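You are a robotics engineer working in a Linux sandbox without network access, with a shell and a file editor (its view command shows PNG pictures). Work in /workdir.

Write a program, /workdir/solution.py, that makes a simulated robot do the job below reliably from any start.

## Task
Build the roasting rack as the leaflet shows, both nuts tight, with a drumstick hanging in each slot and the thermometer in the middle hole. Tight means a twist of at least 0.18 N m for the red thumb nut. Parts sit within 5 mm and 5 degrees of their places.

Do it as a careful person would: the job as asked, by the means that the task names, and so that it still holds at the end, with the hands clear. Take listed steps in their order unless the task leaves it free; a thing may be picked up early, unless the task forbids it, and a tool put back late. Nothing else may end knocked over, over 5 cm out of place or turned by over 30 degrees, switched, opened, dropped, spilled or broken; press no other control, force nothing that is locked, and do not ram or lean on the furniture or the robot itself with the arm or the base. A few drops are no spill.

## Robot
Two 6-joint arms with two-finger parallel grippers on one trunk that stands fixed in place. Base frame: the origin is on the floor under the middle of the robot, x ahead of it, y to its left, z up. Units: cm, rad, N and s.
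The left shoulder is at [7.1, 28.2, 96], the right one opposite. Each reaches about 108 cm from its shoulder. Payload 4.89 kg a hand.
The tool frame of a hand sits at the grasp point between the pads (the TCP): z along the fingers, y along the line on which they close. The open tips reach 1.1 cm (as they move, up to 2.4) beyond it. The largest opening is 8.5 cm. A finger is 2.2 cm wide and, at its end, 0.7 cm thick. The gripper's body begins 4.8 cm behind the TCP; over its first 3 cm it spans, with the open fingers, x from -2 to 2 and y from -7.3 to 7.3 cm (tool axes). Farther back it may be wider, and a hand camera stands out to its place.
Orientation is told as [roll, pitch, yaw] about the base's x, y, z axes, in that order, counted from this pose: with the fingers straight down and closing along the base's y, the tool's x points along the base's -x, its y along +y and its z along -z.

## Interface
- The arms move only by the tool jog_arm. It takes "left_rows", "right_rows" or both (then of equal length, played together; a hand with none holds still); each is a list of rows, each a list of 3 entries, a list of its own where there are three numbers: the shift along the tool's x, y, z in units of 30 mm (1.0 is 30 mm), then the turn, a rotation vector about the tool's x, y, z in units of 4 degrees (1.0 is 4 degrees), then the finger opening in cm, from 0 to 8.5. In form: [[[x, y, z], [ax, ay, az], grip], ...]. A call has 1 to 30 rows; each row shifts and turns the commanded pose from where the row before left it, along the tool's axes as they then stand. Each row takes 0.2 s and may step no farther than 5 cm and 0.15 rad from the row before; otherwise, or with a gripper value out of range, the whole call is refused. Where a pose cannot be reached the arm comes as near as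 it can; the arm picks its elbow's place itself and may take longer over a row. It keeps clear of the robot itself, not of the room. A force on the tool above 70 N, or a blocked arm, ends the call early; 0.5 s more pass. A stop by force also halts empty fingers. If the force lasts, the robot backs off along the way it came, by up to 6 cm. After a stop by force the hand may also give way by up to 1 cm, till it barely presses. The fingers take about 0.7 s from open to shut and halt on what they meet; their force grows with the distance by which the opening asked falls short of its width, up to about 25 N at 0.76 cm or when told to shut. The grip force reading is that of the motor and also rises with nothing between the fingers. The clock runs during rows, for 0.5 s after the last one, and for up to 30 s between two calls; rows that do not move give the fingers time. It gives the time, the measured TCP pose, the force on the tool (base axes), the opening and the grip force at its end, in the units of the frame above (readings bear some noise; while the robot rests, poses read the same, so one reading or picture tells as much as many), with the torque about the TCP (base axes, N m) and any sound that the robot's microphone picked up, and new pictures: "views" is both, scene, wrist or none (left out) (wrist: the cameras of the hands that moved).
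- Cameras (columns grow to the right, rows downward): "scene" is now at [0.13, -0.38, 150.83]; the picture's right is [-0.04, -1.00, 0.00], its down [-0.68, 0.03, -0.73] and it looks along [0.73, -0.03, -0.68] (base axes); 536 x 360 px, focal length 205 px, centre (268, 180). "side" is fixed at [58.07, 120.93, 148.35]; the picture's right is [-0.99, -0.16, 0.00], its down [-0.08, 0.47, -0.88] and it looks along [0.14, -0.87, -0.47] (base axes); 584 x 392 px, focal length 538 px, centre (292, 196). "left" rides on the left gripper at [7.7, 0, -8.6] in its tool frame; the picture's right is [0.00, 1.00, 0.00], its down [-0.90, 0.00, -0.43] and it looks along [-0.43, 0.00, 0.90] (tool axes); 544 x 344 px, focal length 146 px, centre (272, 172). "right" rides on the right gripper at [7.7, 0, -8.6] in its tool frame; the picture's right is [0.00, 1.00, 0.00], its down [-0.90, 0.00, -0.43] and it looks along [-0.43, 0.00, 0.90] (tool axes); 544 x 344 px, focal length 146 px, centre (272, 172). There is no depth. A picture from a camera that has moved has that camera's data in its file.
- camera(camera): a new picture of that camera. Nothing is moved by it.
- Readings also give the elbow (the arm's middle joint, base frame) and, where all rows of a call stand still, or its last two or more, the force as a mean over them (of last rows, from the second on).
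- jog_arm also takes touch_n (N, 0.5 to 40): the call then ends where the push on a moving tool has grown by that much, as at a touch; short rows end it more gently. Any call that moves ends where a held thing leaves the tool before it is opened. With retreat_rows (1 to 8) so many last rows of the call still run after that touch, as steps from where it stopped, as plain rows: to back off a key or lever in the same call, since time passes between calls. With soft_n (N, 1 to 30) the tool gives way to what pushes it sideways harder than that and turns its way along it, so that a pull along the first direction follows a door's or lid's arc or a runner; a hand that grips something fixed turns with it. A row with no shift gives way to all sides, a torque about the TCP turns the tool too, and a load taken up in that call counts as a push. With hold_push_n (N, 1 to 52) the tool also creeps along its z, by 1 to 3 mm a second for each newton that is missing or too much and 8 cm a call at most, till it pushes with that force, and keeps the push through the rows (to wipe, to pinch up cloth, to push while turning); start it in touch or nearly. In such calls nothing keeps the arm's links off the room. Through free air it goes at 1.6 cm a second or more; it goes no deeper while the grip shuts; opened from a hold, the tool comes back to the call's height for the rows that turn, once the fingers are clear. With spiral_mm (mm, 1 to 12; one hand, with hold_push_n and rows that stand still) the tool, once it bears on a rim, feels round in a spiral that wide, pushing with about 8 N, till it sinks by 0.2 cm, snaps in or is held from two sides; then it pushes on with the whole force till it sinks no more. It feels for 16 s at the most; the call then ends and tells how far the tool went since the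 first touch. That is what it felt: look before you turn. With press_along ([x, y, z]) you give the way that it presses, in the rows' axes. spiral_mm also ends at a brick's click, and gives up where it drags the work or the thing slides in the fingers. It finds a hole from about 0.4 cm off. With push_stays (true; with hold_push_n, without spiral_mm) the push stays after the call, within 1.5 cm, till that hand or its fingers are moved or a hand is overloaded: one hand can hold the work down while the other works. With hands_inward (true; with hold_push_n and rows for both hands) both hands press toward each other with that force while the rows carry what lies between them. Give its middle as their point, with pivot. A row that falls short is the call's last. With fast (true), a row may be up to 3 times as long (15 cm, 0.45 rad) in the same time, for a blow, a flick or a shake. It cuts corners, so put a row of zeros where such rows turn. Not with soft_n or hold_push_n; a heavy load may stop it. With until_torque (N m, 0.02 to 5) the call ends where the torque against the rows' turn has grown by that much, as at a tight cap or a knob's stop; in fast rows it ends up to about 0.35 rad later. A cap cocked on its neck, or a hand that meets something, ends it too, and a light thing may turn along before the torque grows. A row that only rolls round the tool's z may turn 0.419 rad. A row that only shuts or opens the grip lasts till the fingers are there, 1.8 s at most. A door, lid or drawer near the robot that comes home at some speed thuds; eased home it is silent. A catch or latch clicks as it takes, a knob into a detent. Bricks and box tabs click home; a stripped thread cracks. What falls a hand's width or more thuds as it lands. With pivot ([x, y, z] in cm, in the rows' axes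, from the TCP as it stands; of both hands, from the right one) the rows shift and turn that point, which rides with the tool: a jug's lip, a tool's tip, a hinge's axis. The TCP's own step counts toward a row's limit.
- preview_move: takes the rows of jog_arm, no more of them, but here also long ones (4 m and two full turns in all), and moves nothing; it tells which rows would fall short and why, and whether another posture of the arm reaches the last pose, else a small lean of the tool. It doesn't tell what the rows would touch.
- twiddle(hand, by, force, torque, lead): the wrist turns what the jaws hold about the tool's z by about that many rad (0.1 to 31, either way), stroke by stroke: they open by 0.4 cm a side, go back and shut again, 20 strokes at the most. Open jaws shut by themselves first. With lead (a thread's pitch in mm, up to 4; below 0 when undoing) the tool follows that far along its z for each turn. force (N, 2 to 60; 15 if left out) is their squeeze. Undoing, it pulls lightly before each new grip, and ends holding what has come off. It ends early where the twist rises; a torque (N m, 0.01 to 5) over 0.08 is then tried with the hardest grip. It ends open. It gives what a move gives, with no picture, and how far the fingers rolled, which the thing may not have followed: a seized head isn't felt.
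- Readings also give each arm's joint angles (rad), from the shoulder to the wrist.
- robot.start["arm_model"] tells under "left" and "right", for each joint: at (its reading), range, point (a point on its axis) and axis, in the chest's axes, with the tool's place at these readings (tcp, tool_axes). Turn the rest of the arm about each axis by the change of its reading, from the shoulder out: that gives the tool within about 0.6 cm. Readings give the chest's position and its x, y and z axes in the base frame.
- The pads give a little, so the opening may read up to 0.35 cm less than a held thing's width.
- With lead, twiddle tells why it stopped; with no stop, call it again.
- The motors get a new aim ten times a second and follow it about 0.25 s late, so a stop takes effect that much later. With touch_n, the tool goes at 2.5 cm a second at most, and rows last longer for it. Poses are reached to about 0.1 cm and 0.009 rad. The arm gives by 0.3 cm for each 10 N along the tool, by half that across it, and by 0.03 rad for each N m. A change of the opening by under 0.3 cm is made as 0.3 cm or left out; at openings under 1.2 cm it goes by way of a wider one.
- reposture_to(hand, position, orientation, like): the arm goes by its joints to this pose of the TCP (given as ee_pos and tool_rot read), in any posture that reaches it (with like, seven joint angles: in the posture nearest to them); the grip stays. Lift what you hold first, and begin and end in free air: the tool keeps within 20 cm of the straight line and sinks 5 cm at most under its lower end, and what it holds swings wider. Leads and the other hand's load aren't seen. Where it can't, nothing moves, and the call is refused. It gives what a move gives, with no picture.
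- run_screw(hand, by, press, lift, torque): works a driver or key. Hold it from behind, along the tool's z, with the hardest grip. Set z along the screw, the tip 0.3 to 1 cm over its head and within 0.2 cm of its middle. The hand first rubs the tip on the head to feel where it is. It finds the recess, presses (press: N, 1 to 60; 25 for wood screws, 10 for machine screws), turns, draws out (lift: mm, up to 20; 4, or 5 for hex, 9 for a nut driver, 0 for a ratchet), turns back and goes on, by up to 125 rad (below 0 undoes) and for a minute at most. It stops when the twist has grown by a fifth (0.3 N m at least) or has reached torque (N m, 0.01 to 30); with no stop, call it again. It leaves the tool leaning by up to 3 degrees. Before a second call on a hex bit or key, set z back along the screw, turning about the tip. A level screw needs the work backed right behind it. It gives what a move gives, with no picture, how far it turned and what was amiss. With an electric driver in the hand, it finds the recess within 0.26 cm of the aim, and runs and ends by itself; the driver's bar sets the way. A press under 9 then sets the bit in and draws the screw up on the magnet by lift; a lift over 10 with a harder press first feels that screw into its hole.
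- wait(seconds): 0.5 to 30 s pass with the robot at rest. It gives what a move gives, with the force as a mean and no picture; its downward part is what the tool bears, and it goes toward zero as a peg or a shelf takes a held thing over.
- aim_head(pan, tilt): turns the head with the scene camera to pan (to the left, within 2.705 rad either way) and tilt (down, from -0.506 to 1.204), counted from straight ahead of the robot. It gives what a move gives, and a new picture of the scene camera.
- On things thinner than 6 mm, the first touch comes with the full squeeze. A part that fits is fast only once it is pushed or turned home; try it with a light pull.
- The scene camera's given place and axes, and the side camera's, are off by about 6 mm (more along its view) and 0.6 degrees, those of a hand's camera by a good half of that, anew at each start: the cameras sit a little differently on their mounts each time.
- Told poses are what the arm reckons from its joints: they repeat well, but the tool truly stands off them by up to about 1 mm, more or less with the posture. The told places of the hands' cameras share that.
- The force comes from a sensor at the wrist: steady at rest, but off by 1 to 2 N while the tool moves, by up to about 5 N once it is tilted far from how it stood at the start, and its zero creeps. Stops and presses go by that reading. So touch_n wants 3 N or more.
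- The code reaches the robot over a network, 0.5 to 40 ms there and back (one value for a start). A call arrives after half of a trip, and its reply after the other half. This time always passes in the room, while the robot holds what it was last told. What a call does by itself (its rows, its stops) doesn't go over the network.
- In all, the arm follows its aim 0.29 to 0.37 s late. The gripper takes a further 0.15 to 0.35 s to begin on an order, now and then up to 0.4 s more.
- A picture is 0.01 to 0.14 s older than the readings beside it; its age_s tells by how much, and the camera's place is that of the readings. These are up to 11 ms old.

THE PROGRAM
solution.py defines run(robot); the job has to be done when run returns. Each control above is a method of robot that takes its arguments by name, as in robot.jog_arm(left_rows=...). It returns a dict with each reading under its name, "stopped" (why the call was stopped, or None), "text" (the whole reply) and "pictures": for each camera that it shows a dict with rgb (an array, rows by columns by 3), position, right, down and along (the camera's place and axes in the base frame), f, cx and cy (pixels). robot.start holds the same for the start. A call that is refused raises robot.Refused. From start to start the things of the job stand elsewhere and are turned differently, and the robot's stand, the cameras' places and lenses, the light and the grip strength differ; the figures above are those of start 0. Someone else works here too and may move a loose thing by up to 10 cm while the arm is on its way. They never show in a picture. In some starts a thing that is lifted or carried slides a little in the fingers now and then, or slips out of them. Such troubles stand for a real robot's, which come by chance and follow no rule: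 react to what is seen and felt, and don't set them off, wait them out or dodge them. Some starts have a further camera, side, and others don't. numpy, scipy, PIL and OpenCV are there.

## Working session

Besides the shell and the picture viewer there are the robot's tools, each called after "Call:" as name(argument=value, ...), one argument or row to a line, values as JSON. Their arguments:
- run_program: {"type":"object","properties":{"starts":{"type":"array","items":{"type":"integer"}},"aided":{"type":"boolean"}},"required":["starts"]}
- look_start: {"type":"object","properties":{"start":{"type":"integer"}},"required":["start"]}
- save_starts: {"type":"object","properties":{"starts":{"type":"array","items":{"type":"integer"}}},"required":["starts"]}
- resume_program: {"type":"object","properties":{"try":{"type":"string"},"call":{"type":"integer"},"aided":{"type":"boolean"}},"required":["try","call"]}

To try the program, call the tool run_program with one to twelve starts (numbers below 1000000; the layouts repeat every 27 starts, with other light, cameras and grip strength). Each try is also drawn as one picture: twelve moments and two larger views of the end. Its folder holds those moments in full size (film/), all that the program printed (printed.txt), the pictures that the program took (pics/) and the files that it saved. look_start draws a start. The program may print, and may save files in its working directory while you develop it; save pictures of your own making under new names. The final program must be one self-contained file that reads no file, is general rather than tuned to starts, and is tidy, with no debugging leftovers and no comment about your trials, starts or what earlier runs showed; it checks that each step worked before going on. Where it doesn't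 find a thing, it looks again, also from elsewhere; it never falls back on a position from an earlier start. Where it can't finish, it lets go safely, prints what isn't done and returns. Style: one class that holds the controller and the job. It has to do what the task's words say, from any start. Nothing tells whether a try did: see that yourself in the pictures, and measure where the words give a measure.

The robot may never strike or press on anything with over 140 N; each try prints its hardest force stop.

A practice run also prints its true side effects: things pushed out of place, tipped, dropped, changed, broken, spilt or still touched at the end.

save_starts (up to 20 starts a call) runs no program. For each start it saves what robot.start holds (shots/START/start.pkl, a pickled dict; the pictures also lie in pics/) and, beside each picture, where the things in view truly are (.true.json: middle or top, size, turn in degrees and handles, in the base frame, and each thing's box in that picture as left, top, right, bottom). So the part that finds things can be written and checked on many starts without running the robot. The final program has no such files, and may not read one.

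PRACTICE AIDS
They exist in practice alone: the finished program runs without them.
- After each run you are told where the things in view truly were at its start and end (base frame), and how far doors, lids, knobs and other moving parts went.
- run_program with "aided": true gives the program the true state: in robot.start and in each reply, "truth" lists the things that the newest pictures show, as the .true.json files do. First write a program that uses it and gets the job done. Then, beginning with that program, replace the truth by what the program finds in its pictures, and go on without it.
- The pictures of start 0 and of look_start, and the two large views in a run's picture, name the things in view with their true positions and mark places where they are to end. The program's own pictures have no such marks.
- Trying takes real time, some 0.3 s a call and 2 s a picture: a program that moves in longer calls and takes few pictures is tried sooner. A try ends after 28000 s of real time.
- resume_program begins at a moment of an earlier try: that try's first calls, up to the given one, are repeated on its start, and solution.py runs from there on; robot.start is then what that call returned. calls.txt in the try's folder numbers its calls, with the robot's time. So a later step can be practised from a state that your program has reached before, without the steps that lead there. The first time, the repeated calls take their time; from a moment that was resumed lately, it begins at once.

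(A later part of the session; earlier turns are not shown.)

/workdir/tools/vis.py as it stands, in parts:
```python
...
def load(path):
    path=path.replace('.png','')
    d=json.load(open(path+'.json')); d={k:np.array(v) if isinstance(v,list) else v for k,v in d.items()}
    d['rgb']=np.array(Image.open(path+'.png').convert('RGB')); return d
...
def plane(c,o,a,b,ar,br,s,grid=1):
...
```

View /workdir/v/a.png

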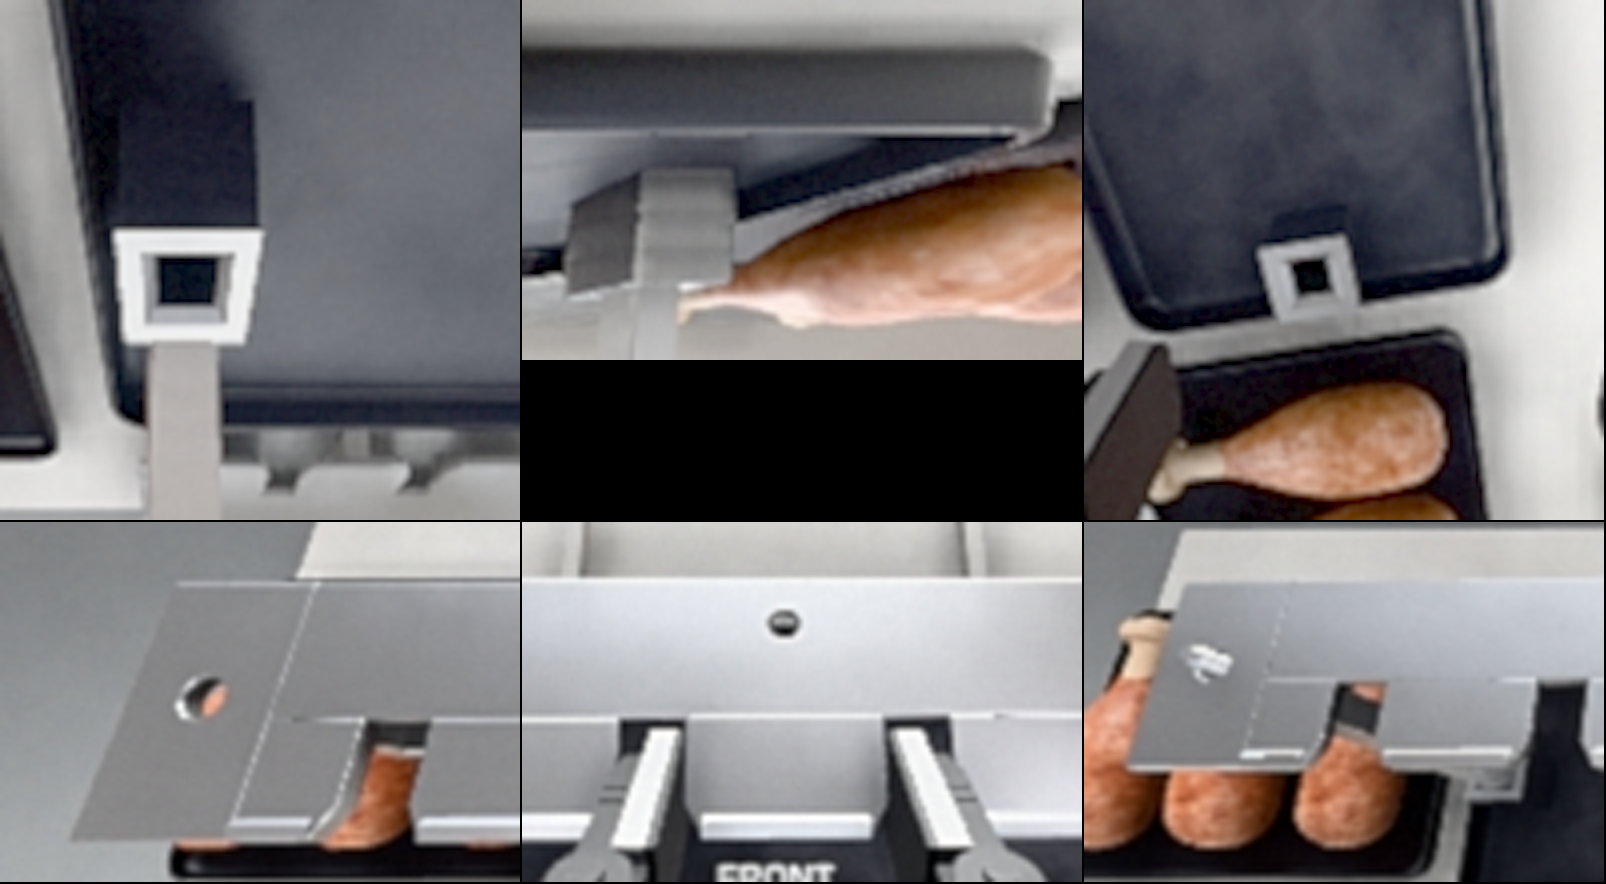

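```bash
mkdir -p /workdir/src; cd /workdir; cat > src/a_geometry.py <<'E'
from types import SimpleNamespace as Record

import cv2
import numpy as np
from scipy.spatial.transform import Rotation

X, Y, Z = np.eye(3)
DOWNWARD = np.diag([-1.0, 1.0, -1.0])
GREY = np.array([0.33, 0.34, 0.33])
RED = np.array([1.0, -0.5, -0.5])


def unit(vector):
    return vector / np.maximum(np.linalg.norm(vector, axis=-1, keepdims=True), 1e-9)


def turn(axis, degrees):
    return Rotation.from_rotvec(np.radians(degrees) * unit(np.asarray(axis, float))).as_matrix()


def frame(origin=(0, 0, 0), axes=np.eye(3)):
    pose = np.eye(4)
    pose[:3, :3], pose[:3, 3] = axes, origin
    return pose


def at(pose, points=(0, 0, 0)):
    return np.asarray(points, float) @ pose[:3, :3].T + pose[:3, 3]


def shifted(pose, shift):
    return frame(pose[:3, 3] + shift, pose[:3, :3])


def twist(vector):
    return frame(vector[:3], Rotation.from_rotvec(vector[3:]).as_matrix())


def grid(*spans):
    """All points of a grid; each span is (from, to, step) or one value."""
    lines = [np.arange(s[0], s[1] + 1e-6, s[2]) if np.ndim(s) else [float(s)] for s in spans]
    return np.stack(np.meshgrid(*lines, indexing="ij"), -1).reshape(-1, len(spans))
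E
cat > src/b_shapes.py <<'E'


# An outline is an array with a row for each sample of an edge: its place, its direction,
# the way outward, and a tint. The tint is the colour in which the inside exceeds the
# outside; zero accepts any contrast.

def samples(points, along, outward, tint=(0, 0, 0)):
    return np.hstack([np.broadcast_to(np.asarray(a, float), np.shape(points))
                      for a in (points, along, outward, tint)]).reshape(-1, 12)


def line(a, b, outward, step, tint=(0, 0, 0)):
    a, b = np.asarray(a, float), np.asarray(b, float)
    count = max(1, int(round(np.linalg.norm(b - a) / step)))
    share = (np.arange(count)[:, None] + 1.0) / (count + 1.0)
    return samples(a + share * (b - a), unit(b - a), outward, tint)


def circle(centre, radius, count, tint=(0, 0, 0)):
    angle = 2 * np.pi * (np.arange(count) + 0.5) / count
    outward = np.stack([np.cos(angle), np.sin(angle), 0 * angle], 1)
    return samples(centre + radius * outward, np.cross(Z, outward), outward, tint)


def rectangle(half_x, half_y, centre=(0, 0)):
    return np.array([(-1, -1), (1, -1), (1, 1), (-1, 1)]) * (half_x, half_y) + centre


def face(corners, height, step, tint=(0, 0, 0)):
    ring = np.column_stack([corners, np.full(len(corners), height)])
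    return np.vstack([line(a, b, unit(np.cross(b - a, Z)), step, tint)
                      for a, b in zip(ring, np.roll(ring, -1, 0))])


def prism(eye, corners, low, high, step, tint=(0, 0, 0)):
    """The silhouette of an upright prism; its corners run anticlockwise."""
    edges = []
    for height, way in ((high, 1), (low, -1)):
        rim = face(corners, height, step, tint)
        side_seen = np.sum((eye - rim[:, :3]) * rim[:, 6:9], 1) > 0
        rim[:, 8] = way
        edges.append(rim[side_seen != (way * (eye[2] - height) > 0)])
    ring = np.column_stack([corners, np.zeros(len(corners))])
    normals = unit(np.cross(np.roll(ring, -1, 0) - ring, Z))
    seen = np.sum((eye - ring) * normals, 1) > 0
    for k in np.flatnonzero(seen != np.roll(seen, 1)):
        edges.append(line(ring[k] + low * Z, ring[k] + high * Z, normals[k] + normals[k - 1], step, tint))
    return np.vstack(edges)


def cylinder(eye, radius, low, high, step, tint=(0, 0, 0)):
    """The silhouette of an upright cylinder."""
    edges = []
    for height, way in ((high, 1), (low, -1)):
        rim = circle(height * Z, radius, max(8, int(6.3 * radius / step)), tint)
        side_seen = np.sum((eye - rim[:, :3]) * rim[:, 6:9], 1) > 0
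        rim[:, 8] = way
        edges.append(rim[side_seen != (way * (eye[2] - height) > 0)])
    distance = np.hypot(eye[0], eye[1])
    if distance > 1.2 * radius:
        for side in (-1, 1):
            outward = turn(Z, side * np.degrees(np.arccos(radius / distance))) @ unit(eye * (1, 1, 0))
            edges.append(line(radius * outward + low * Z, radius * outward + high * Z, outward, step, tint))
    return np.vstack(edges)


def lathe(eye, profile, step, tint=(0, 0, 0)):
    """The silhouette of a smooth body of revolution; the profile lists (height, radius)."""
    profile = np.asarray(profile, float)
    length = np.r_[0, np.cumsum(np.linalg.norm(np.diff(profile, axis=0), axis=1))]
    where = np.linspace(0, length[-1], int(length[-1] / 0.05))
    height, radius = (cv2.GaussianBlur(np.interp(where, length, c)[:, None], (1, 0), 0, sigmaY=3,
                                       borderType=cv2.BORDER_REPLICATE)[:, 0] for c in profile.T)
    out, up = unit(np.stack([np.gradient(height), -np.gradient(radius)], 1)).T
    cosine = (out * radius - up * (eye[2] - height)) / (out * np.hypot(eye[0], eye[1]) + 1e-9)
    edges, grazing = [np.zeros((0, 12))], np.abs(cosine) < 1
    for side in (-1, 1):
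        angle = np.arctan2(eye[1], eye[0]) + side * np.arccos(cosine[grazing])
        radial = np.stack([np.cos(angle), np.sin(angle), 0 * angle], 1)
        points = radial * radius[grazing, None] + height[grazing, None] * Z
        normals = radial * out[grazing, None] + up[grazing, None] * Z
        run = np.cumsum(np.linalg.norm(np.diff(points, axis=0, prepend=points[:1]), axis=1))
        keep = np.unique(run // step, return_index=True)[1]
        edges.append(samples(points, unit(np.cross(normals, eye - points)), normals, tint)[keep])
    return np.vstack(edges)
E
cat > src/d_vision.py <<'E'


def project(view, points):
    local = (points - view.pose[:3, 3]) @ view.pose[:3, :3]
    depth = np.maximum(local[..., 2], 0.1)
    return view.centre + view.f * local[..., :2] / depth[..., None], depth


def cast(view, pixels, height):
    """Where the rays through these pixels meet a level plane."""
    flat = (np.asarray(pixels, float) - view.centre) / view.f
    rays = np.concatenate([flat, np.ones_like(flat[..., :1])], -1) @ view.pose[:3, :3].T
    return at(view.pose) + rays * (height - view.pose[2, 3]) / rays[..., 2:]


def read(image, pixels):
    flat = pixels.reshape(-1, 2).astype(np.float32)
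    block = np.pad(flat, ((0, 1024 - len(flat) % 1024), (0, 0))).reshape(-1, 1024, 2)
    values = cv2.remap(image, block, None, cv2.INTER_LINEAR)
    return values.reshape((-1,) + image.shape[2:])[:len(flat)].reshape(pixels.shape[:-1] + image.shape[2:])


def draw(view, shape, pose):
    """The outline of a part as one view has it: places, pixels, outward normals, tints."""
    outline = shape(at(np.linalg.inv(pose), at(view.pose)))
    points = at(pose, outline[:, :3])
    pixels = project(view, points)[0]
    along, outward = (project(view, points + 0.01 * outline[:, k:k + 3] @ pose[:3, :3].T)[0] - pixels
                      for k in (3, 6))
    normals = unit(along[:, ::-1] * (1, -1))
    normals *= np.where(np.sum(normals * outward, 1) < 0, -1, 1)[:, None]
    return points, pixels, normals, outline[:, 9:]


def contrast(slope, tint):
    """The strength of an edge, from the colour's slope along its outward normal."""
    signed = np.maximum(-np.sum(slope * tint, -1), 0)
    return np.where(tint.any(-1), signed, np.sqrt(np.mean(slope ** 2, -1)))


def rate(views, shape, pose, shifts, blur=1.0):
    """How well the outline shows (0 to 1) with the part at each of these shifts."""
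    total, count, everything = np.zeros(len(shifts)), np.zeros(len(shifts)), 0
    for view in views:
        if blur not in view.slopes:
            soft = cv2.GaussianBlur(view.rgb, (0, 0), blur)
            view.slopes[blur] = [cv2.Scharr(soft, -1, *d) * (blur / 32) for d in ((1, 0), (0, 1))]
        points, _, normals, tint = draw(view, shape, pose)
        everything += len(points)
        nx, ny = normals[:, :1].astype(np.float32), normals[:, 1:].astype(np.float32)
        for first in range(0, len(shifts), 500):
            batch = slice(first, first + 500)
            pixels = project(view, points + shifts[batch, None])[0]
            gx, gy = (read(s, pixels) for s in view.slopes[blur])
            across = contrast(gx * nx + gy * ny, tint.astype(np.float32))
            edge = np.maximum(across - np.sqrt(np.mean((gx * ny - gy * nx) ** 2, -1)), 0)
            free = read(view.free, pixels)
            total[batch] += np.sum(free * edge / (edge + 0.03), 1)
            count[batch] += np.sum(free, 1)
    return total / np.maximum(count, 0.4 * everything + 1)


def edge_offsets(view, pixels, normals, tint, width):
    """For each sample, how far along its normal the likeliest edge lies, and its weight."""
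    steps = np.arange(-2 * width - 1.5, 2 * width + 1.6, 0.5)
    spots = pixels[:, None] + steps[:, None] * normals[:, None]
    along = normals[:, None, ::-1] * (1, -1)
    colour = sum(read(view.rgb, spots + k * along) for k in (-1, 0, 1)) / 3
    strength = contrast(colour[:, 2:] - colour[:, :-2], tint[:, None])
    before, here, after = strength[:, :-2], strength[:, 1:-1], strength[:, 2:]
    bend = np.minimum(before + after - 2 * here, -1e-9)
    place = steps[2:-2] + np.clip(0.25 * (before - after) / bend, -0.25, 0.25)
    firm = np.maximum(here - 0.008, 0)
    weight = ((here >= before) & (here > after)) * firm / (firm + 0.04) * np.exp(-0.5 * (place / width) ** 2)
    best = np.arange(len(pixels)), weight.argmax(1)
    return place[best], weight[best]


def fit(parts, views, widths=(3, 2, 2, 1.4, 1, 1, 0.7, 0.7), mount=None):
    """Moves each part (shape, pose, play) till its outline lies on the edges in the views.

    Play is how far the pose may be off along and about the part's own axes, in cm and
    degrees. Given a mount's play, the place of the views' camera is fitted as well, and its
    correction returned. Each part gets a support (0 to 1) and the covariance of its fit.
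    """
    plays = np.ravel([p.play for p in parts] + [np.zeros(6) if mount is None else mount])
    scale = np.maximum(plays, 1e-5) * np.tile([1, 1, 1] + [np.pi / 180] * 3, len(parts) + 1)
    starts, cameras = [p.pose for p in parts], [v.pose for v in views]
    state = np.zeros(len(scale))
    for width in widths:
        normal, pull = np.diag(scale ** -2), -state / scale ** 2
        for k, part in enumerate(parts):
            found, wanted = 0.0, 0
            for view in views:
                points, pixels, normals, tint = draw(view, part.shape, part.pose)
                depth = project(view, points)[1]
                usable = (read(view.free, pixels) > 0.9) & (depth > 2)
                if usable.sum() < 3:
                    continue
                points, pixels, normals, tint, depth = (a[usable] for a in (points, pixels, normals, tint, depth))
                offset, weight = edge_offsets(view, pixels, normals, tint, width)
                found, wanted = found + weight.sum(), wanted + len(weight)
                lever = np.column_stack([view.f * normals, -np.sum(normals * (pixels - view.centre), 1)])
                slope = lever / depth[:, None] @ view.pose[:3, :3].T
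                rows = np.zeros((len(points), len(scale)))
                for column, pose, sign in ((6 * k, part.pose, 1), (6 * len(parts), view.pose, -1)):
                    rows[:, column:column + 3] = sign * slope @ pose[:3, :3]
                    rows[:, column + 3:column + 6] = sign * np.cross(points - at(pose), slope) @ pose[:3, :3]
                weight = weight / (1 + weight.sum() / 40) / (0.3 * max(width, 1)) ** 2
                normal += rows.T @ (rows * weight[:, None])
                pull += rows.T @ (weight * offset)
            part.support = found / max(wanted, 12)
        covariance = np.linalg.inv(normal)
        state += covariance @ pull
        for k, part in enumerate(parts):
            part.pose = starts[k] @ twist(state[6 * k:6 * k + 6])
            part.covariance = covariance[6 * k:6 * k + 6, 6 * k:6 * k + 6]
        for view, camera in zip(views, cameras):
            view.pose = camera @ twist(state[-6:])
    return twist(state[-6:])
E
cat > src/c_parts.py <<'E'


# The parts of the kit, in cm.

POST_SPAN = 18.6


def socket_outline(eye, y=0.0):
    return np.vstack([face(rectangle(1.5, 1.5, (0, y)), 0, 0.35, GREY),
                      face(rectangle(0.925, 0.925, (0, y)), 0, 0.45)])


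def sockets_outline(eye):
    return np.vstack([socket_outline(eye, y) for y in (-POST_SPAN, POST_SPAN)])
E
cat > tools/dv.py <<'E'
"offline helpers for the vision core"
import sys,glob,pickle,numpy as np,cv2
from PIL import Image
for _f in sorted(glob.glob('/workdir/src/[a-d]_*.py')): exec(compile(open(_f).read(),_f,'exec'))
def mkview(p,mount=np.eye(4)):
    rgb=cv2.GaussianBlur(p['rgb'].astype(np.float32)/255,(0,0),.6)
    free=np.zeros(rgb.shape[:2],np.float32); free[3:-3,3:-3]=1
    v=Record(rgb=rgb,raw=p['rgb'],f=p['f'],centre=np.array([p['cx'],p['cy']])-.5,slopes={},free=free,
      pose=frame(p['position'],np.column_stack([p['right'],p['down'],p['along']]))@mount,p=p)
    U,_,Vt=np.linalg.svd(v.pose[:3,:3]); v.pose[:3,:3]=U@Vt
    if 'tcp' in p:
        v.tool=frame(*p['tcp'])
        if 'mask_fingers' in globals(): mask_fingers(v,v.tool,p['gap'])
    return v
def overlay(v,parts,s=4,box=None,pad=12):
    px=[draw(v,p.shape,p.pose)[1] for p in parts]; a=np.vstack(px) if px else None
    H,W=v.raw.shape[:2]
    l,t,r,b=box or (int(np.clip(a[:,0].min()-pad,0,W-20)),int(np.clip(a[:,1].min()-pad,0,H-20)),int(np.clip(a[:,0].max()+pad,20,W)),int(np.clip(a[:,1].max()+pad,20,H)))
    if s>20: s=max(1,min(10,int(s/max(r-l,b-t))))
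    im=cv2.resize(v.raw[t:b,l:r],None,fx=s,fy=s,interpolation=cv2.INTER_CUBIC)
    for a in px:
        for q,f in zip(a,read(v.free,a)):
            cv2.circle(im,tuple(np.round(np.clip((q-(l,t)+.5)*s-.5,-9999,9999)).astype(int).tolist()),1 if s>1 else 0,(0,255,0) if f>.9 else (255,0,255),-1)
    return im
def save(path,ims,cols=1):
    rows=[]
    for k in range(0,len(ims),cols):
        r=ims[k:k+cols]; h=max(i.shape[0] for i in r)
        rows.append(np.hstack([np.pad(i,((0,h-i.shape[0]),(0,2),(0,0))) for i in r]))
    w=max(i.shape[1] for i in rows)
    Image.fromarray(np.vstack([np.pad(i,((0,2),(0,w-i.shape[1]),(0,0))) for i in rows])).save(path)
def loadlog(s): return pickle.load(open('/workdir/runs/012_start%d/log.pkl'%s,'rb'))
def rv(T): return np.r_[T[:3,3],np.degrees(Rotation.from_matrix(T[:3,:3]).as_rotvec())]
np.set_printoptions(precision=2,suppress=True,linewidth=150)
E
cat > /tmp/t1.py <<'E'
exec(open('/workdir/tools/dv.py').read())
M={}
for s in (2,3,7,8,14):
    D=loadlog(s); true=np.array([D['X']-.27,D['Y'],79])
    for h in('left','right'):
        V=[mkview(p) for p in D['log'] if p['hand']==h and p['tag'] in('high','cal')]
        part=Record(shape=sockets_outline,pose=frame(true),play=[1,1,1,0,0,2])
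        m=fit([part],V,widths=(4,4,3,3,2,2,1.4,1,1,.7,.7,.7),mount=[.4,.4,.6,.4,.4,.4])
        print(s,h,'f',V[0].f,rv(m),'pan',rv(part.pose)[[0,1,2,5]]-[*true,0],'sup %.2f'%part.support); M[s,h]=m
        if s==3 and h=='left': save('/workdir/v/a.png',[overlay(v,[Record(shape=lambda e:socket_outline(e,18.6),pose=part.pose)],300) for v in V],4)
pickle.dump(M,open('/tmp/M.pkl','wb'))
E
python /tmp/t1.py
```

```text
2 left f 145.7 [ 0.28 -0.11  0.47  0.24 -0.16 -0.03] pan [ 0.03  0.11 -0.12 -0.08] sup 0.46
2 right f 145.7 [-0.36  0.03 -0.82  0.49 -0.14 -0.01] pan [-0.05 -0.05 -0.16  0.2 ] sup 0.55
3 left f 145.7 [-0.38  0.19  0.33  0.38  0.14  0.29] pan [-0.04 -0.04 -0.17 -0.15] sup 0.51
3 right f 145.7 [ 0.12 -0.18  0.21 -0.48 -0.05 -0.52] pan [ 0.01  0.04 -0.16 -0.11] sup 0.47
7 left f 145.7 [-0.43 -0.75 -0.23 -0.17  0.19  0.14] pan [-0.01  0.05 -0.04  0.03] sup 0.53
7 right f 145.7 [ 0.22  0.45 -0.38  0.17 -0.3   0.27] pan [ 0.1  -0.05  0.03 -0.03] sup 0.51
8 left f 145.7 [ 0.03 -0.01 -0.24 -0.12  0.17 -0.01] pan [ 0.04 -0.01 -0.12 -0.07] sup 0.54
8 right f 145.7 [-0.03 -0.25  0.06 -0.15  0.1  -0.04] pan [-0.17  0.13 -0.08  0.19] sup 0.46
14 left f 145.7 [ 0.13  0.42 -0.11  0.41  0.19 -0.11] pan [-0.04 -0.06 -0.16 -0.09] sup 0.47
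14 right f 145.7 [ 0.21 -0.19  0.03 -0.06 -0.19  0.06] pan [ 0.07 -0.08 -0.18  0.07] sup 0.52
```

View /workdir/v/a.png

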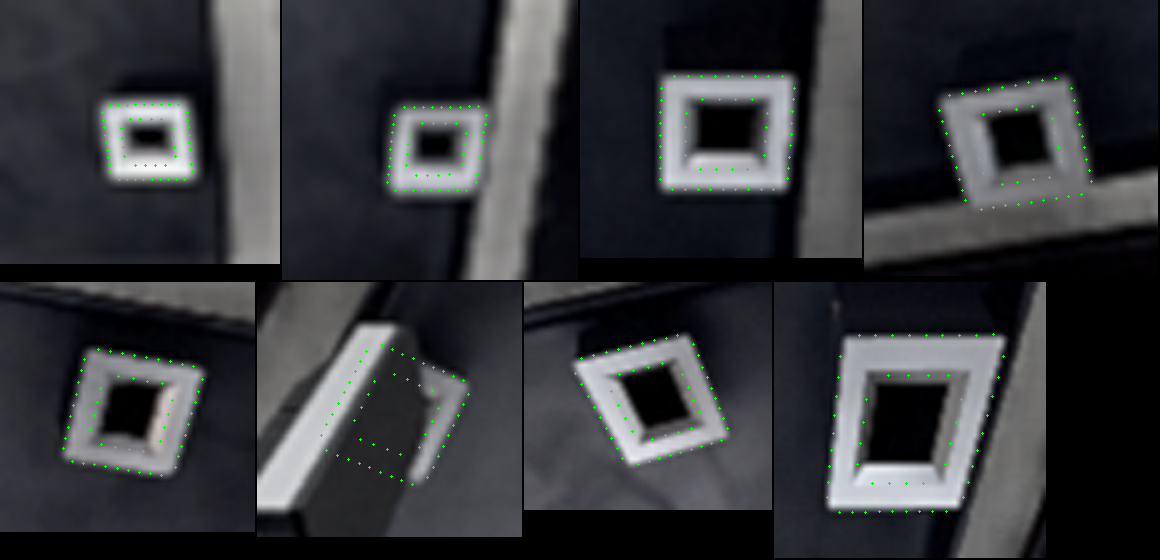

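```bash
cd /workdir; cat >> tools/dv.py <<'E'
def plane(v,T,ar,br,s,g=1):
    "picture of plane T (cols along x axis, rows along y axis)"
    u=np.arange(ar[0],ar[1],np.sign(ar[1]-ar[0])/s); w=np.arange(br[0],br[1],np.sign(br[1]-br[0])/s)
    P=at(T,np.stack([*np.meshgrid(u,w),np.zeros((len(w),len(u)))],-1)); px=project(v,P)[0].astype(np.float32)
    im=cv2.remap(v.raw,px,None,cv2.INTER_CUBIC).copy()
    if g:
        for k in np.arange(np.ceil(min(ar)/g)*g,max(ar),g):
            x=min(int(round(abs(k-ar[0])*s)),im.shape[1]-1); im[::6,x]=(0,255,0); cv2.putText(im,'%g'%k,(x+1,10),0,.35,(255,255,0))
        for k in np.arange(np.ceil(min(br)/g)*g,max(br),g):
            y=min(int(round(abs(k-br[0])*s)),im.shape[0]-1); im[y,::6]=(0,255,0); cv2.putText(im,'%g'%k,(1,y-1),0,.35,(255,255,0))
    return im
E
cat > /tmp/t2.py <<'E'
exec(open('/workdir/tools/dv.py').read())
M=pickle.load(open('/tmp/M.pkl','rb')); D=loadlog(3); ims=[]
for i in (0,46,38,41,21):
    p=D['log'][i]; v=mkview(p,M[3,p['hand']]); v.raw=(255*(v.raw/255.)**.6).astype(np.uint8)
    im=plane(v,v.tool@frame((1.1,0,0),np.column_stack([Y,Z,X])),(-1,10),(3.5,-8),30); cv2.putText(im,'%.1f'%p['gap'],(250,40),0,.6,(255,0,0)); ims.append(im)
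save('/workdir/v/a.png',ims,5)
E
python /tmp/t2.py
```

```text
(no output)
```

View /workdir/v/a.png

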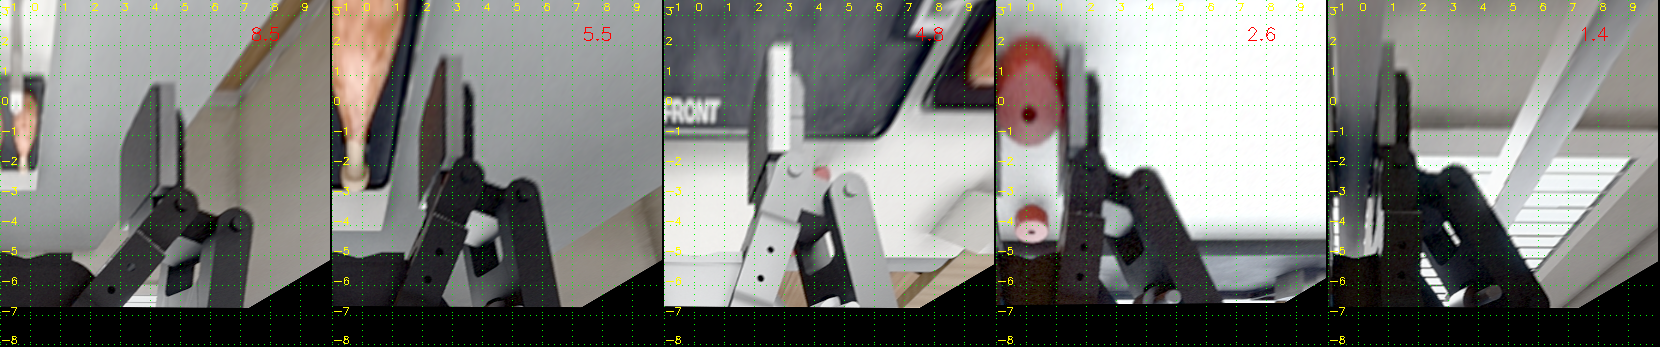

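```bash
cd /workdir; cat >> src/d_vision.py <<'E'


def finger_reach(gap):
    """How far the finger tips stand beyond the TCP."""
    return 2.4 - 1.3 * (gap / 8.5) ** 2.5


def mask_fingers(view, tool, gap):
    inner, tip = gap / 2 - 0.1, finger_reach(gap) + 0.1
    finger = np.array([(1.1, inner, tip), (1.1, inner + 1, tip), (1.1, inner + 1.5, tip - 0.8),
                       (1.1, inner + 1.6, tip - 3.5), (1.1, inner + 3.3, tip - 4.1), (1.1, inner + 3.7, tip - 5),
                       (1.1, 7.7, -7.5), (1.1, 0, -7.5), (1.1, 0, -4.8), (1.1, 0.6 * inner - 0.2, -4.8),
                       (-1.1, inner, tip - 4), (-1.1, inner, tip)])
    for side in (-1, 1):
        corners = project(view, at(tool, finger * (1, side, 1)))[0]
        cv2.fillPoly(view.free, [np.round(corners).astype(np.int32)], 0)
E
cat > /tmp/t2.py <<'E'
exec(open('/workdir/tools/dv.py').read())
M=pickle.load(open('/tmp/M.pkl','rb')); ims=[]
def facing(v,c,ax):
    e=at(v.pose)-c; b=unit(np.cross(ax,e)); return frame(c,np.column_stack([b,ax,np.cross(b,ax)]))
D=loadlog(7); X0,Y0=D['X'],D['Y']
for i in (14,17):
    p=D['log'][i]; v=mkview(p,M[7,p['hand']]); ims.append(plane(v,facing(v,np.array([X0+2.5,Y0+26.8,77.9]),X),(-3,3),(7.5,-7.5),45))
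tags=[(i,p['tag']) for i,p in enumerate(D['log'])]
i=[i for i,t in tags if t=='thermo1'][0]; p=D['log'][i]; v=mkview(p,M[7,p['hand']]); ims.append(plane(v,facing(v,np.array([70.5,-42.4,89.2]),Z),(-3,3),(7.5,-7.5),45))
i=[i for i,t in tags if t=='drum4'][0]; p=D['log'][i]; v=mkview(p,M[7,p['hand']]); ims.append(plane(v,facing(v,np.array([83.1,-1.3,87.8]),Z),(-3,3),(7.5,-7.5),45))
p=D['log'][26]; v=mkview(p,M[7,p['hand']]); ims.append(plane(v,facing(v,np.array([70.5,34.5,88.6]),Z),(-3,3),(7.5,-7.5),45))
p=D['log'][25]; v=mkview(p,M[7,p['hand']]); ims.append(plane(v,facing(v,np.array([70.5,34.5,88.6]),Z),(-3,3),(7.5,-7.5),45))
save('/workdir/v/a.png',ims,6)
E
python /tmp/t2.py
```

```text
(no output)
```

View /workdir/v/a.png

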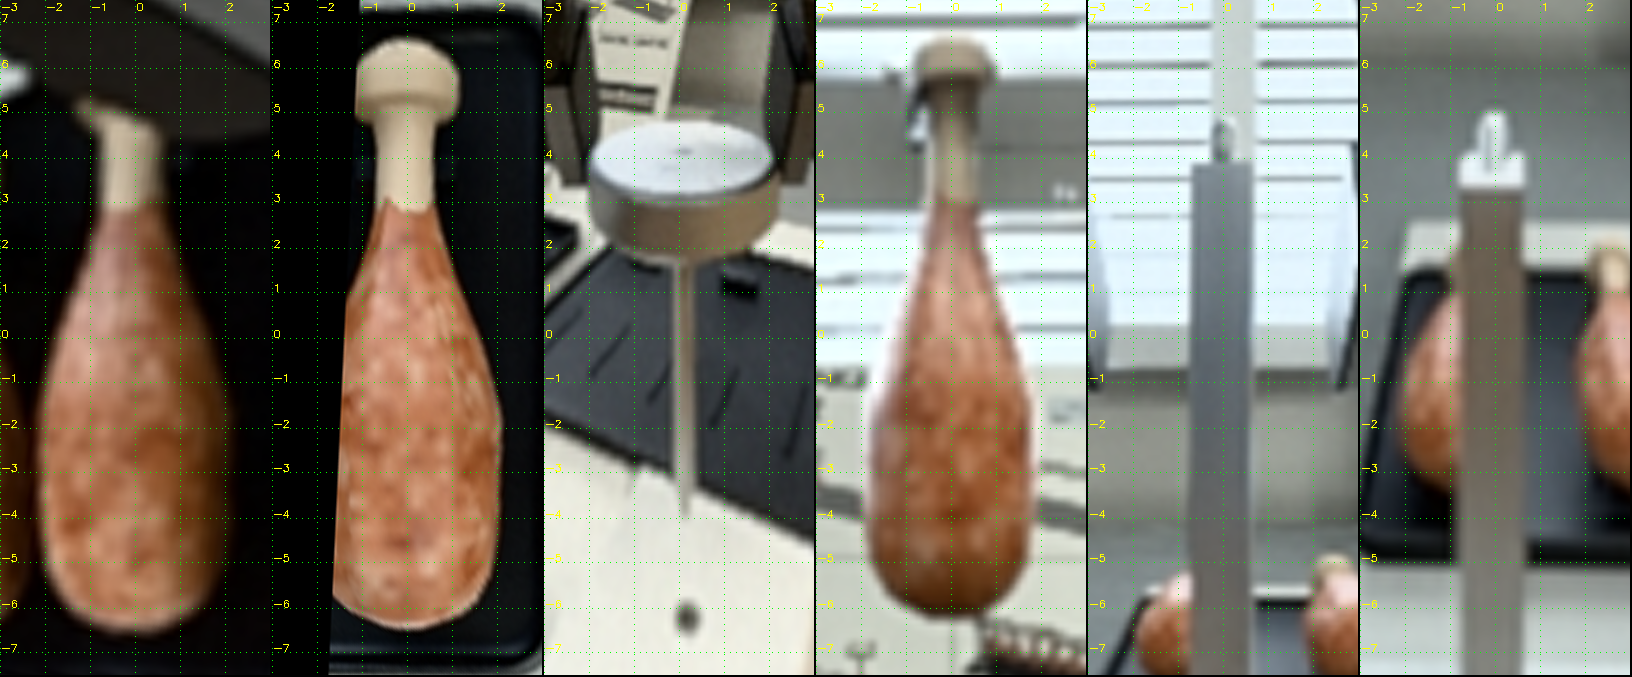

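```bash
cd /workdir; cat > src/c_parts.py <<'E'


# The parts of the kit, in cm. Each outline is given in the part's own axes, with x away
# from the side marked FRONT and z up as the part stands in the finished rack.

POST_SPAN = 18.6                    # from the rack's middle to a socket
SOCKET_DEPTH = 3.15
BOARD_LEVEL = -3.55                 # the pan's origin lies between the tops of its sockets
POST_SHOULDER, POST_LENGTH = 16.5, 17.6
RAIL_THICKNESS = 0.4
RAIL_FRONT, RAIL_BACK, RAIL_END = -3.0, 2.7, 20.2
SLOTS = (-14.0, -8.4, -2.8, 2.8, 8.4, 14.0)
SLOT_END = -0.52
PROBE_HOLE = np.array([1.5, 0.0, 0.0])
NUT_RADIUS, NUT_HEIGHT = 1.3, 1.6
DIAL_RADIUS, DIAL_HEIGHT, PROBE_LENGTH = 2.1, 1.3, 6.8
MEAT = ((-6.3, 0), (-6.2, 0.8), (-5.7, 1.55), (-5, 1.92), (-4, 2.1), (-2.7, 2.15), (-1.5, 2.05),
        (-0.5, 1.8), (0.5, 1.45), (1.5, 1.08), (2.8, 0.68))
BONE = ((3.0, 0.64), (4.7, 0.64))
KNUCKLE = ((4.95, 0.9), (5.1, 1.13), (5.5, 1.15), (6.0, 0.85), (6.25, 0.4), (6.3, 0))
MEAT_TINT = np.array([0.9, -0.45, -0.45])


def socket_outline(eye, y=0.0):
    return np.vstack([face(rectangle(1.5, 1.5, (0, y)), 0, 0.35, GREY),
                      face(rectangle(0.925, 0.925, (0, y)), 0, 0.45)])


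def sockets_outline(eye):
    return np.vstack([socket_outline(eye, y) for y in (-POST_SPAN, POST_SPAN)])


def pan_outline(eye):
    walls = prism(eye, rectangle(7.5, 21.0), BOARD_LEVEL, -1.8, 1.5, -GREY)
    return np.vstack([walls[(np.abs(walls[:, 0]) < 6) | (np.abs(walls[:, 1]) < 19)], sockets_outline(eye)[::2]])


def post_outline(eye, hidden=0.0):
    """The origin is the middle of the foot; the lowest stretch may be hidden in a hole."""
    bar = prism(eye, rectangle(0.7, 0.7), 0, POST_SHOULDER, 0.4)
    bar = bar[(bar[:, 2] >= hidden) & ((np.abs(bar[:, 5]) < 0.5) | (np.arange(len(bar)) % 2 == 0))]
    return np.vstack([bar, cylinder(eye, 0.27, POST_SHOULDER + 0.2, POST_LENGTH, 0.3)])


def standing_post_outline(eye):
    return post_outline(eye, hidden=4.2)


def rail_outline(eye):
    """The origin is on the top face, midway between the holes for the studs."""
    corners = [(RAIL_FRONT, -RAIL_END), (RAIL_BACK, -RAIL_END), (RAIL_BACK, RAIL_END), (RAIL_FRONT, RAIL_END)]
    for y in SLOTS[::-1]:
        corners += [(RAIL_FRONT, y + 1.1), (RAIL_FRONT + 0.6, y + 0.7), (SLOT_END, y + 0.7),
                    (SLOT_END, y - 0.7), (RAIL_FRONT + 0.6, y - 0.7), (RAIL_FRONT, y - 1.1)]
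    rim = face(np.array(corners), 0, 0.7)
    walls = rim[np.sum((eye - rim[:, :3]) * rim[:, 6:9], 1) > 0]
    walls[:, 2] = -RAIL_THICKNESS
    holes = [circle(y * Y, 0.4, 10) for y in (-POST_SPAN, POST_SPAN)] + [circle(PROBE_HOLE, 0.35, 8)]
    return np.vstack([rim, walls] + holes)


def nut_outline(eye):
    """The origin is the middle of the underside."""
    hole = circle(Z * NUT_HEIGHT * (eye[2] > 0), 0.28, 8, -GREY)
    return np.vstack([cylinder(eye, NUT_RADIUS, 0, NUT_HEIGHT, 0.3, RED), hole])


def drumstick_outline(eye):
    return np.vstack([lathe(eye, MEAT, 0.4, MEAT_TINT), lathe(eye, BONE, 0.4), lathe(eye, KNUCKLE, 0.3)])


def dial_outline(eye):
    """The origin is the middle of the dial's underside."""
    body = cylinder(eye, DIAL_RADIUS, 0, DIAL_HEIGHT, 0.35)
    if eye[2] < DIAL_HEIGHT:
        return body
    return np.vstack([body[body[:, 2] < DIAL_HEIGHT], circle(DIAL_HEIGHT * Z, DIAL_RADIUS, 36)])


def thermometer_outline(eye):
    probe = cylinder(eye, 0.2, -PROBE_LENGTH, 0, 0.25)
    rise = eye - probe[:, :3]
    beside_dial = np.linalg.norm(probe[:, :2] - rise[:, :2] * probe[:, 2:3] / rise[:, 2:], axis=1) > DIAL_RADIUS
    return np.vstack([dial_outline(eye), probe[beside_dial | (eye[2] < 0)]])
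E
cat > /tmp/t3.py <<'E'
exec(open('/workdir/tools/dv.py').read())
M=pickle.load(open('/tmp/M.pkl','rb')); ims=[]
def sub(shape,f): return lambda e:(lambda o:o[f(o)])(shape(e))
G={'front top':(lambda o:(o[:,0]==RAIL_FRONT)&(o[:,2]==0),0),'front low':(lambda o:(o[:,0]==RAIL_FRONT)&(o[:,2]<0),0),'back':(lambda o:(o[:,0]==RAIL_BACK),0),
'slotend':(lambda o:(abs(o[:,0]-SLOT_END)<1e-6)&(o[:,2]==0),0),'slotend low':(lambda o:(abs(o[:,0]-SLOT_END)<1e-6)&(o[:,2]<0),0),'end+':(lambda o:(o[:,1]>20.1),1),'end-':(lambda o:(o[:,1]<-20.1),1),
'hole+':(lambda o:np.hypot(o[:,0],o[:,1]-18.6)<.5,2),'hole-':(lambda o:np.hypot(o[:,0],o[:,1]+18.6)<.5,2),'probe':(lambda o:np.hypot(o[:,0]-1.5,o[:,1])<.5,2)}
res={k:[] for k in G}; pan=[]
for s in (2,3,7,8,14):
    D=loadlog(s)
    for p in D['log']:
        if p['tag'] in('rail0','rail1','rail2'):
            v=mkview(p,M[s,p['hand']]); t=[t for t in p['truth'] if 'rail' in t['name']][0]; c=np.array(t['centre'])+[.15,0,.2]
            part=Record(shape=rail_outline,pose=frame(c),play=[.4,.4,.4,2,4,2]); fit([part],[v]); print(s,p['tag'],rv(part.pose)-[*c,0,0,0],'%.2f'%part.support,t['tilt'])
            for k,(f,_) in G.items():
                q=Record(shape=sub(rail_outline,f),pose=part.pose,play=[.3,.3,0,0,0,0])
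                if len(draw(v,q.shape,q.pose)[0]): fit([q],[v],widths=(1.4,1,1)); res[k].append(rv(np.linalg.inv(part.pose)@q.pose)[:2])
            if s==3 and p['tag']=='rail1': ims.append(overlay(v,[part],3))
    for h in ('left','right'):
        V=[mkview(p,M[s,h]) for p in D['log'] if p['hand']==h and p['tag'] in('high','cal')]
        part=Record(shape=sockets_outline,pose=frame([D['X']-.27,D['Y'],79]),play=[1,1,1,0,0,2]); fit([part],V); row=[]
        for f in (lambda o:(o[:,0]>7.4),lambda o:(o[:,0]<-7.4),lambda o:o[:,1]>20.9,lambda o:o[:,1]<-20.9):
            q=Record(shape=sub(pan_outline,f),pose=part.pose,play=[.6,.6,.6,0,0,0]); fit([q],V); row+=list(rv(np.linalg.inv(part.pose)@q.pose)[:3])
        pan.append(row)
for k in G: print(k,np.median(res[k],0) if res[k] else '',np.std(res[k],0) if res[k] else '')
print(np.median(pan,0).reshape(4,3),np.std(pan,0))
save('/workdir/v/a.png',ims,1)
E
python /tmp/t3.py
```

```text
2 rail0 [ 0.04  0.05  0.08 -0.13  2.17 -0.14] 0.38 0
2 rail1 [ 0.03  0.13  0.21 -0.17  0.47 -0.02] 0.48 0
2 rail2 [ 0.02  0.05  0.11 -0.48 -0.47 -0.06] 0.45 0
3 rail0 [ 0.01 -0.05  0.08 -0.11  2.98 -0.07] 0.45 0
3 rail1 [ 0.03 -0.02  0.14 -0.17  0.91 -0.06] 0.52 0
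3 rail2 [ 0.05 -0.06  0.19  0.09  0.36 -0.01] 0.51 0
7 rail0 [ 0.06 -0.03  0.1   0.28 -0.63  0.22] 0.45 0
7 rail1 [ 0.01 -0.03  0.19  0.55 -1.13  0.28] 0.48 0
7 rail2 [-0.04 -0.08  0.31  0.42  0.6   0.33] 0.50 0
8 rail0 [-0.12  0.06  0.15 -0.02  2.72  0.09] 0.42 0
8 rail1 [-0.12  0.1   0.24  0.09  0.73  0.19] 0.48 0
8 rail2 [-0.15  0.08  0.25  0.11 -0.11  0.19] 0.46 0
14 rail0 [-0.03  0.03 -0.03 -0.33 -0.23 -0.09] 0.45 0
14 rail1 [ 0.04  0.1   0.02 -0.09  4.24  0.02] 0.45 5
14 rail2 [-0.03 -0.04  0.01  0.21  4.09  0.1 ] 0.42 5
front top [-0.01  0.  ] [0.01 0.  ]
front low [ 0. -0.] [0.01 0.  ]
back [0. 0.] [0.01 0.  ]
slotend [-0.04  0.  ] [0.03 0.  ]
slotend low [ 0.04 -0.  ] [0.02 0.  ]
end+ [ 0. -0.] [0.   0.15]
end- [-0.    0.17] [0.   0.15]
hole+ [ 0.02 -0.05] [0.02 0.05]
hole- [0.01 0.03] [0.03 0.07]
probe [ 0.11 -0.01] [0.03 0.05]
[[ 0.25  0.   -0.18]
 [ 0.43  0.    0.15]
 [-0.   -0.17  0.1 ]
 [-0.    0.15  0.08]] [0.05 0.   0.04 0.03 0.   0.03 0.   0.1  0.18 0.   0.1  0.13]
```

View /workdir/v/a.png

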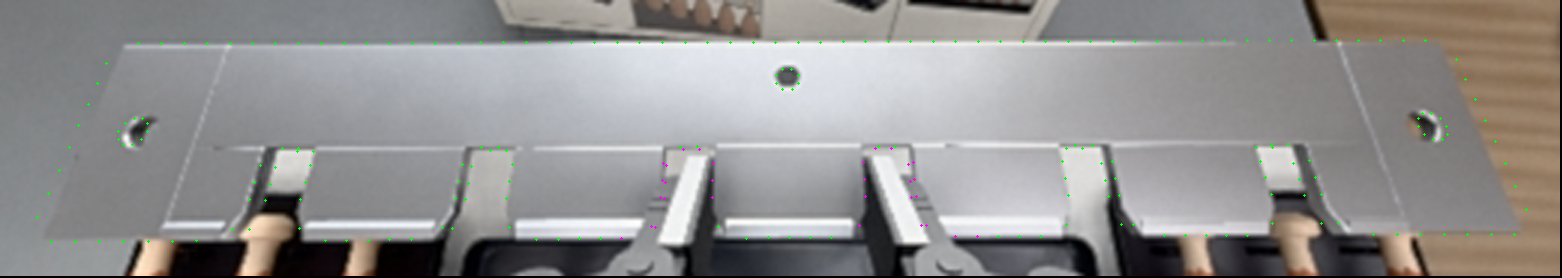

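```bash
cd /workdir; cat > /tmp/t4.py <<'E'
exec(open('/workdir/tools/dv.py').read())
seen={}
for s in (3,):
    for p in loadlog(s)['log']:
        for t in p.get('truth',[]): seen.setdefault(t['name'],t)
for t in seen.values(): print({k:v for k,v in t.items() if k in('name','size','centre')})
def mk(half,mouth,span):
    return lambda e:np.vstack([np.vstack([face(rectangle(half,half,(0,y)),0,.35,GREY)]+([face(rectangle(mouth,mouth,(0,y)),0,.45)] if mouth else [])) for y in(-span,span)])
Ds=[loadlog(s) for s in (2,3,7,8,14)]
for half,mouth,span in ((1.5,.925,18.6),(1.5,0,18.6),(1.45,0,18.6),(1.55,0,18.6),(1.5,1.0,18.6),(1.5,.85,18.6),(1.5,0,18.5),(1.5,0,18.7)):
    out=[]
    for D in Ds:
        true=np.array([D['X']-.27,D['Y'],79])
        for h in('left','right'):
            V=[mkview(p) for p in D['log'] if p['hand']==h and p['tag'] in('high','cal')]
            part=Record(shape=mk(half,mouth,span),pose=frame(true),play=[1,1,1,0,0,2])
            m=fit([part],V,widths=(4,4,3,3,2,2,1.4,1,1,.7,.7,.7),mount=[.4,.4,.6,.4,.4,.4]); out.append([*(at(part.pose)-true),m[2,3],part.support*10])
    print(half,mouth,span,np.mean(out,0),np.std(out,0))
E
python /tmp/t4.py
```

```text
{'name': 'rack post', 'centre': [70.5, 44.5, 84.6], 'size': [1.4, 1.4, 17.6]}
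{'name': 'slotted rail', 'centre': [97.0, 6.0, 77.0], 'size': [40.4, 5.7, 0.5]}
{'name': 'spiced drumstick', 'centre': [87.0, 46.0, 77.9], 'size': [4.3, 4.3, 12.6]}
{'name': 'oven thermometer', 'centre': [70.5, -32.5, 80.1], 'size': [4.2, 4.2, 8.1]}
{'name': 'red thumb nut', 'centre': [73.8, -9.7, 76.2], 'size': [2.6, 2.6, 1.6]}
{'name': 'ribbed meat tray', 'centre': [87.0, -27.4, 76.3], 'size': [20.4, 16.0, 1.9]}
{'name': 'drip pan', 'centre': [84.5, 6.0, 77.2], 'size': [42.0, 15.0, 3.6]}
{'name': 'white prep board', 'centre': [83.0, 6.0, 78.4], 'size': [88.0, 37.0, 8.9]}
{'name': 'rack leaflet', 'centre': [116.5, 6.7, 87.3], 'size': [42.0, 19.3, 26.5]}
{'name': 'sushi leaflet', 'centre': [104.5, 66.4, 50.3], 'size': [42.0, 19.3, 26.5]}
{'name': 'biscuit crown', 'centre': [84.0, -65.4, 75.5], 'size': [5.4, 5.4, 2.2]}
1.5 0.925 18.6 [-0.    0.   -0.14 -0.06  6.08] [0.07 0.07 0.07 0.35 0.36]
1.5 0 18.6 [-0.    0.   -0.12 -0.08  7.11] [0.06 0.07 0.06 0.35 0.23]
1.45 0 18.6 [ 0.    0.    0.01 -0.06  7.13] [0.07 0.07 0.07 0.35 0.68]
1.55 0 18.6 [-0.    0.01 -0.15 -0.15  6.22] [0.06 0.08 0.07 0.35 0.13]
1.5 1.0 18.6 [-0.    0.   -0.16 -0.07  5.87] [0.06 0.07 0.07 0.35 0.41]
1.5 0.85 18.6 [-0.    0.   -0.13 -0.07  6.09] [0.07 0.07 0.07 0.36 0.29]
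1.5 0 18.5 [-0.02  0.   -0.04 -0.09  6.98] [0.06 0.12 0.06 0.35 0.17]
1.5 0 18.7 [ 0.01  0.   -0.21 -0.08  7.14] [0.06 0.11 0.06 0.35 0.27]
```

```bash
cd /workdir; cat > /tmp/t5.py <<'E'
exec(open('/workdir/tools/dv.py').read())
M=pickle.load(open('/tmp/M.pkl','rb'))
# straightness of the board's front edge near the picture's top
for s in (2,3,7,8,14):
  D=loadlog(s)
  for p in D['log']:
    if p['tag']=='drum2':
        v=mkview(p,M[s,p['hand']]); o=[]
        sh=lambda e:line((0,-19,0),(0,19,0),-X,.5,-GREY)
        part=Record(shape=sh,pose=frame([D['X']-7.5,D['Y'],75.4]),play=[1,0,0,0,0,2]); fit([part],[v],widths=(4,3,2,1))
        P,px,n,t=draw(v,sh,part.pose); ok=read(v.free,px)>.9; off,w=edge_offsets(v,px[ok],n[ok],t[ok],1.)
        print(s,np.round(px[ok][::8,0]),np.round(px[ok][0,1]),off[::8]); break
def sub(shape,f): return lambda e:(lambda o:o[f(o)])(shape(e))
for s in (2,3,7,8,14):
    D=loadlog(s)
    for p in D['log']:
        if p['tag'] in('rail1',):
            v=mkview(p,M[s,p['hand']]); t=[t for t in p['truth'] if 'rail' in t['name']][0]; c=np.array(t['centre'])+[.15,0,.2]
            part=Record(shape=rail_outline,pose=frame(c),play=[.4,.4,.4,2,4,2]); fit([part],[v]); part.pose[2,3]=c[2]
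            im=plane(v,part.pose@frame((0,0,0),np.column_stack([Y,X,-Z])),(21,-21),(3.5,-3.5),38)
            if s in(2,3,7): globals().setdefault('ims',[]).append(im)
save('/workdir/v/a.png',ims,1)
E
python /tmp/t5.py
```

```text
3 [  4.  55. 106. 156. 207. 257. 307. 358. 408. 458.] 74.0 [-0.9  -0.28  0.11  0.11  0.46  0.28  0.    0.45 -0.15 -0.38]
7 [  5.  56. 107. 157. 208. 258. 309. 359. 410. 460.] 81.0 [ 0.89 -1.98 -0.14  0.16  0.3   0.45  0.48  0.41 -0.52 -0.79]
14 [  5.  56. 105. 155. 204. 252. 300. 348. 395. 442.] 73.0 [ 0.56  0.5   0.86 -1.31 -0.88 -0.55 -0.06  0.14  0.33  1.9 ]
```

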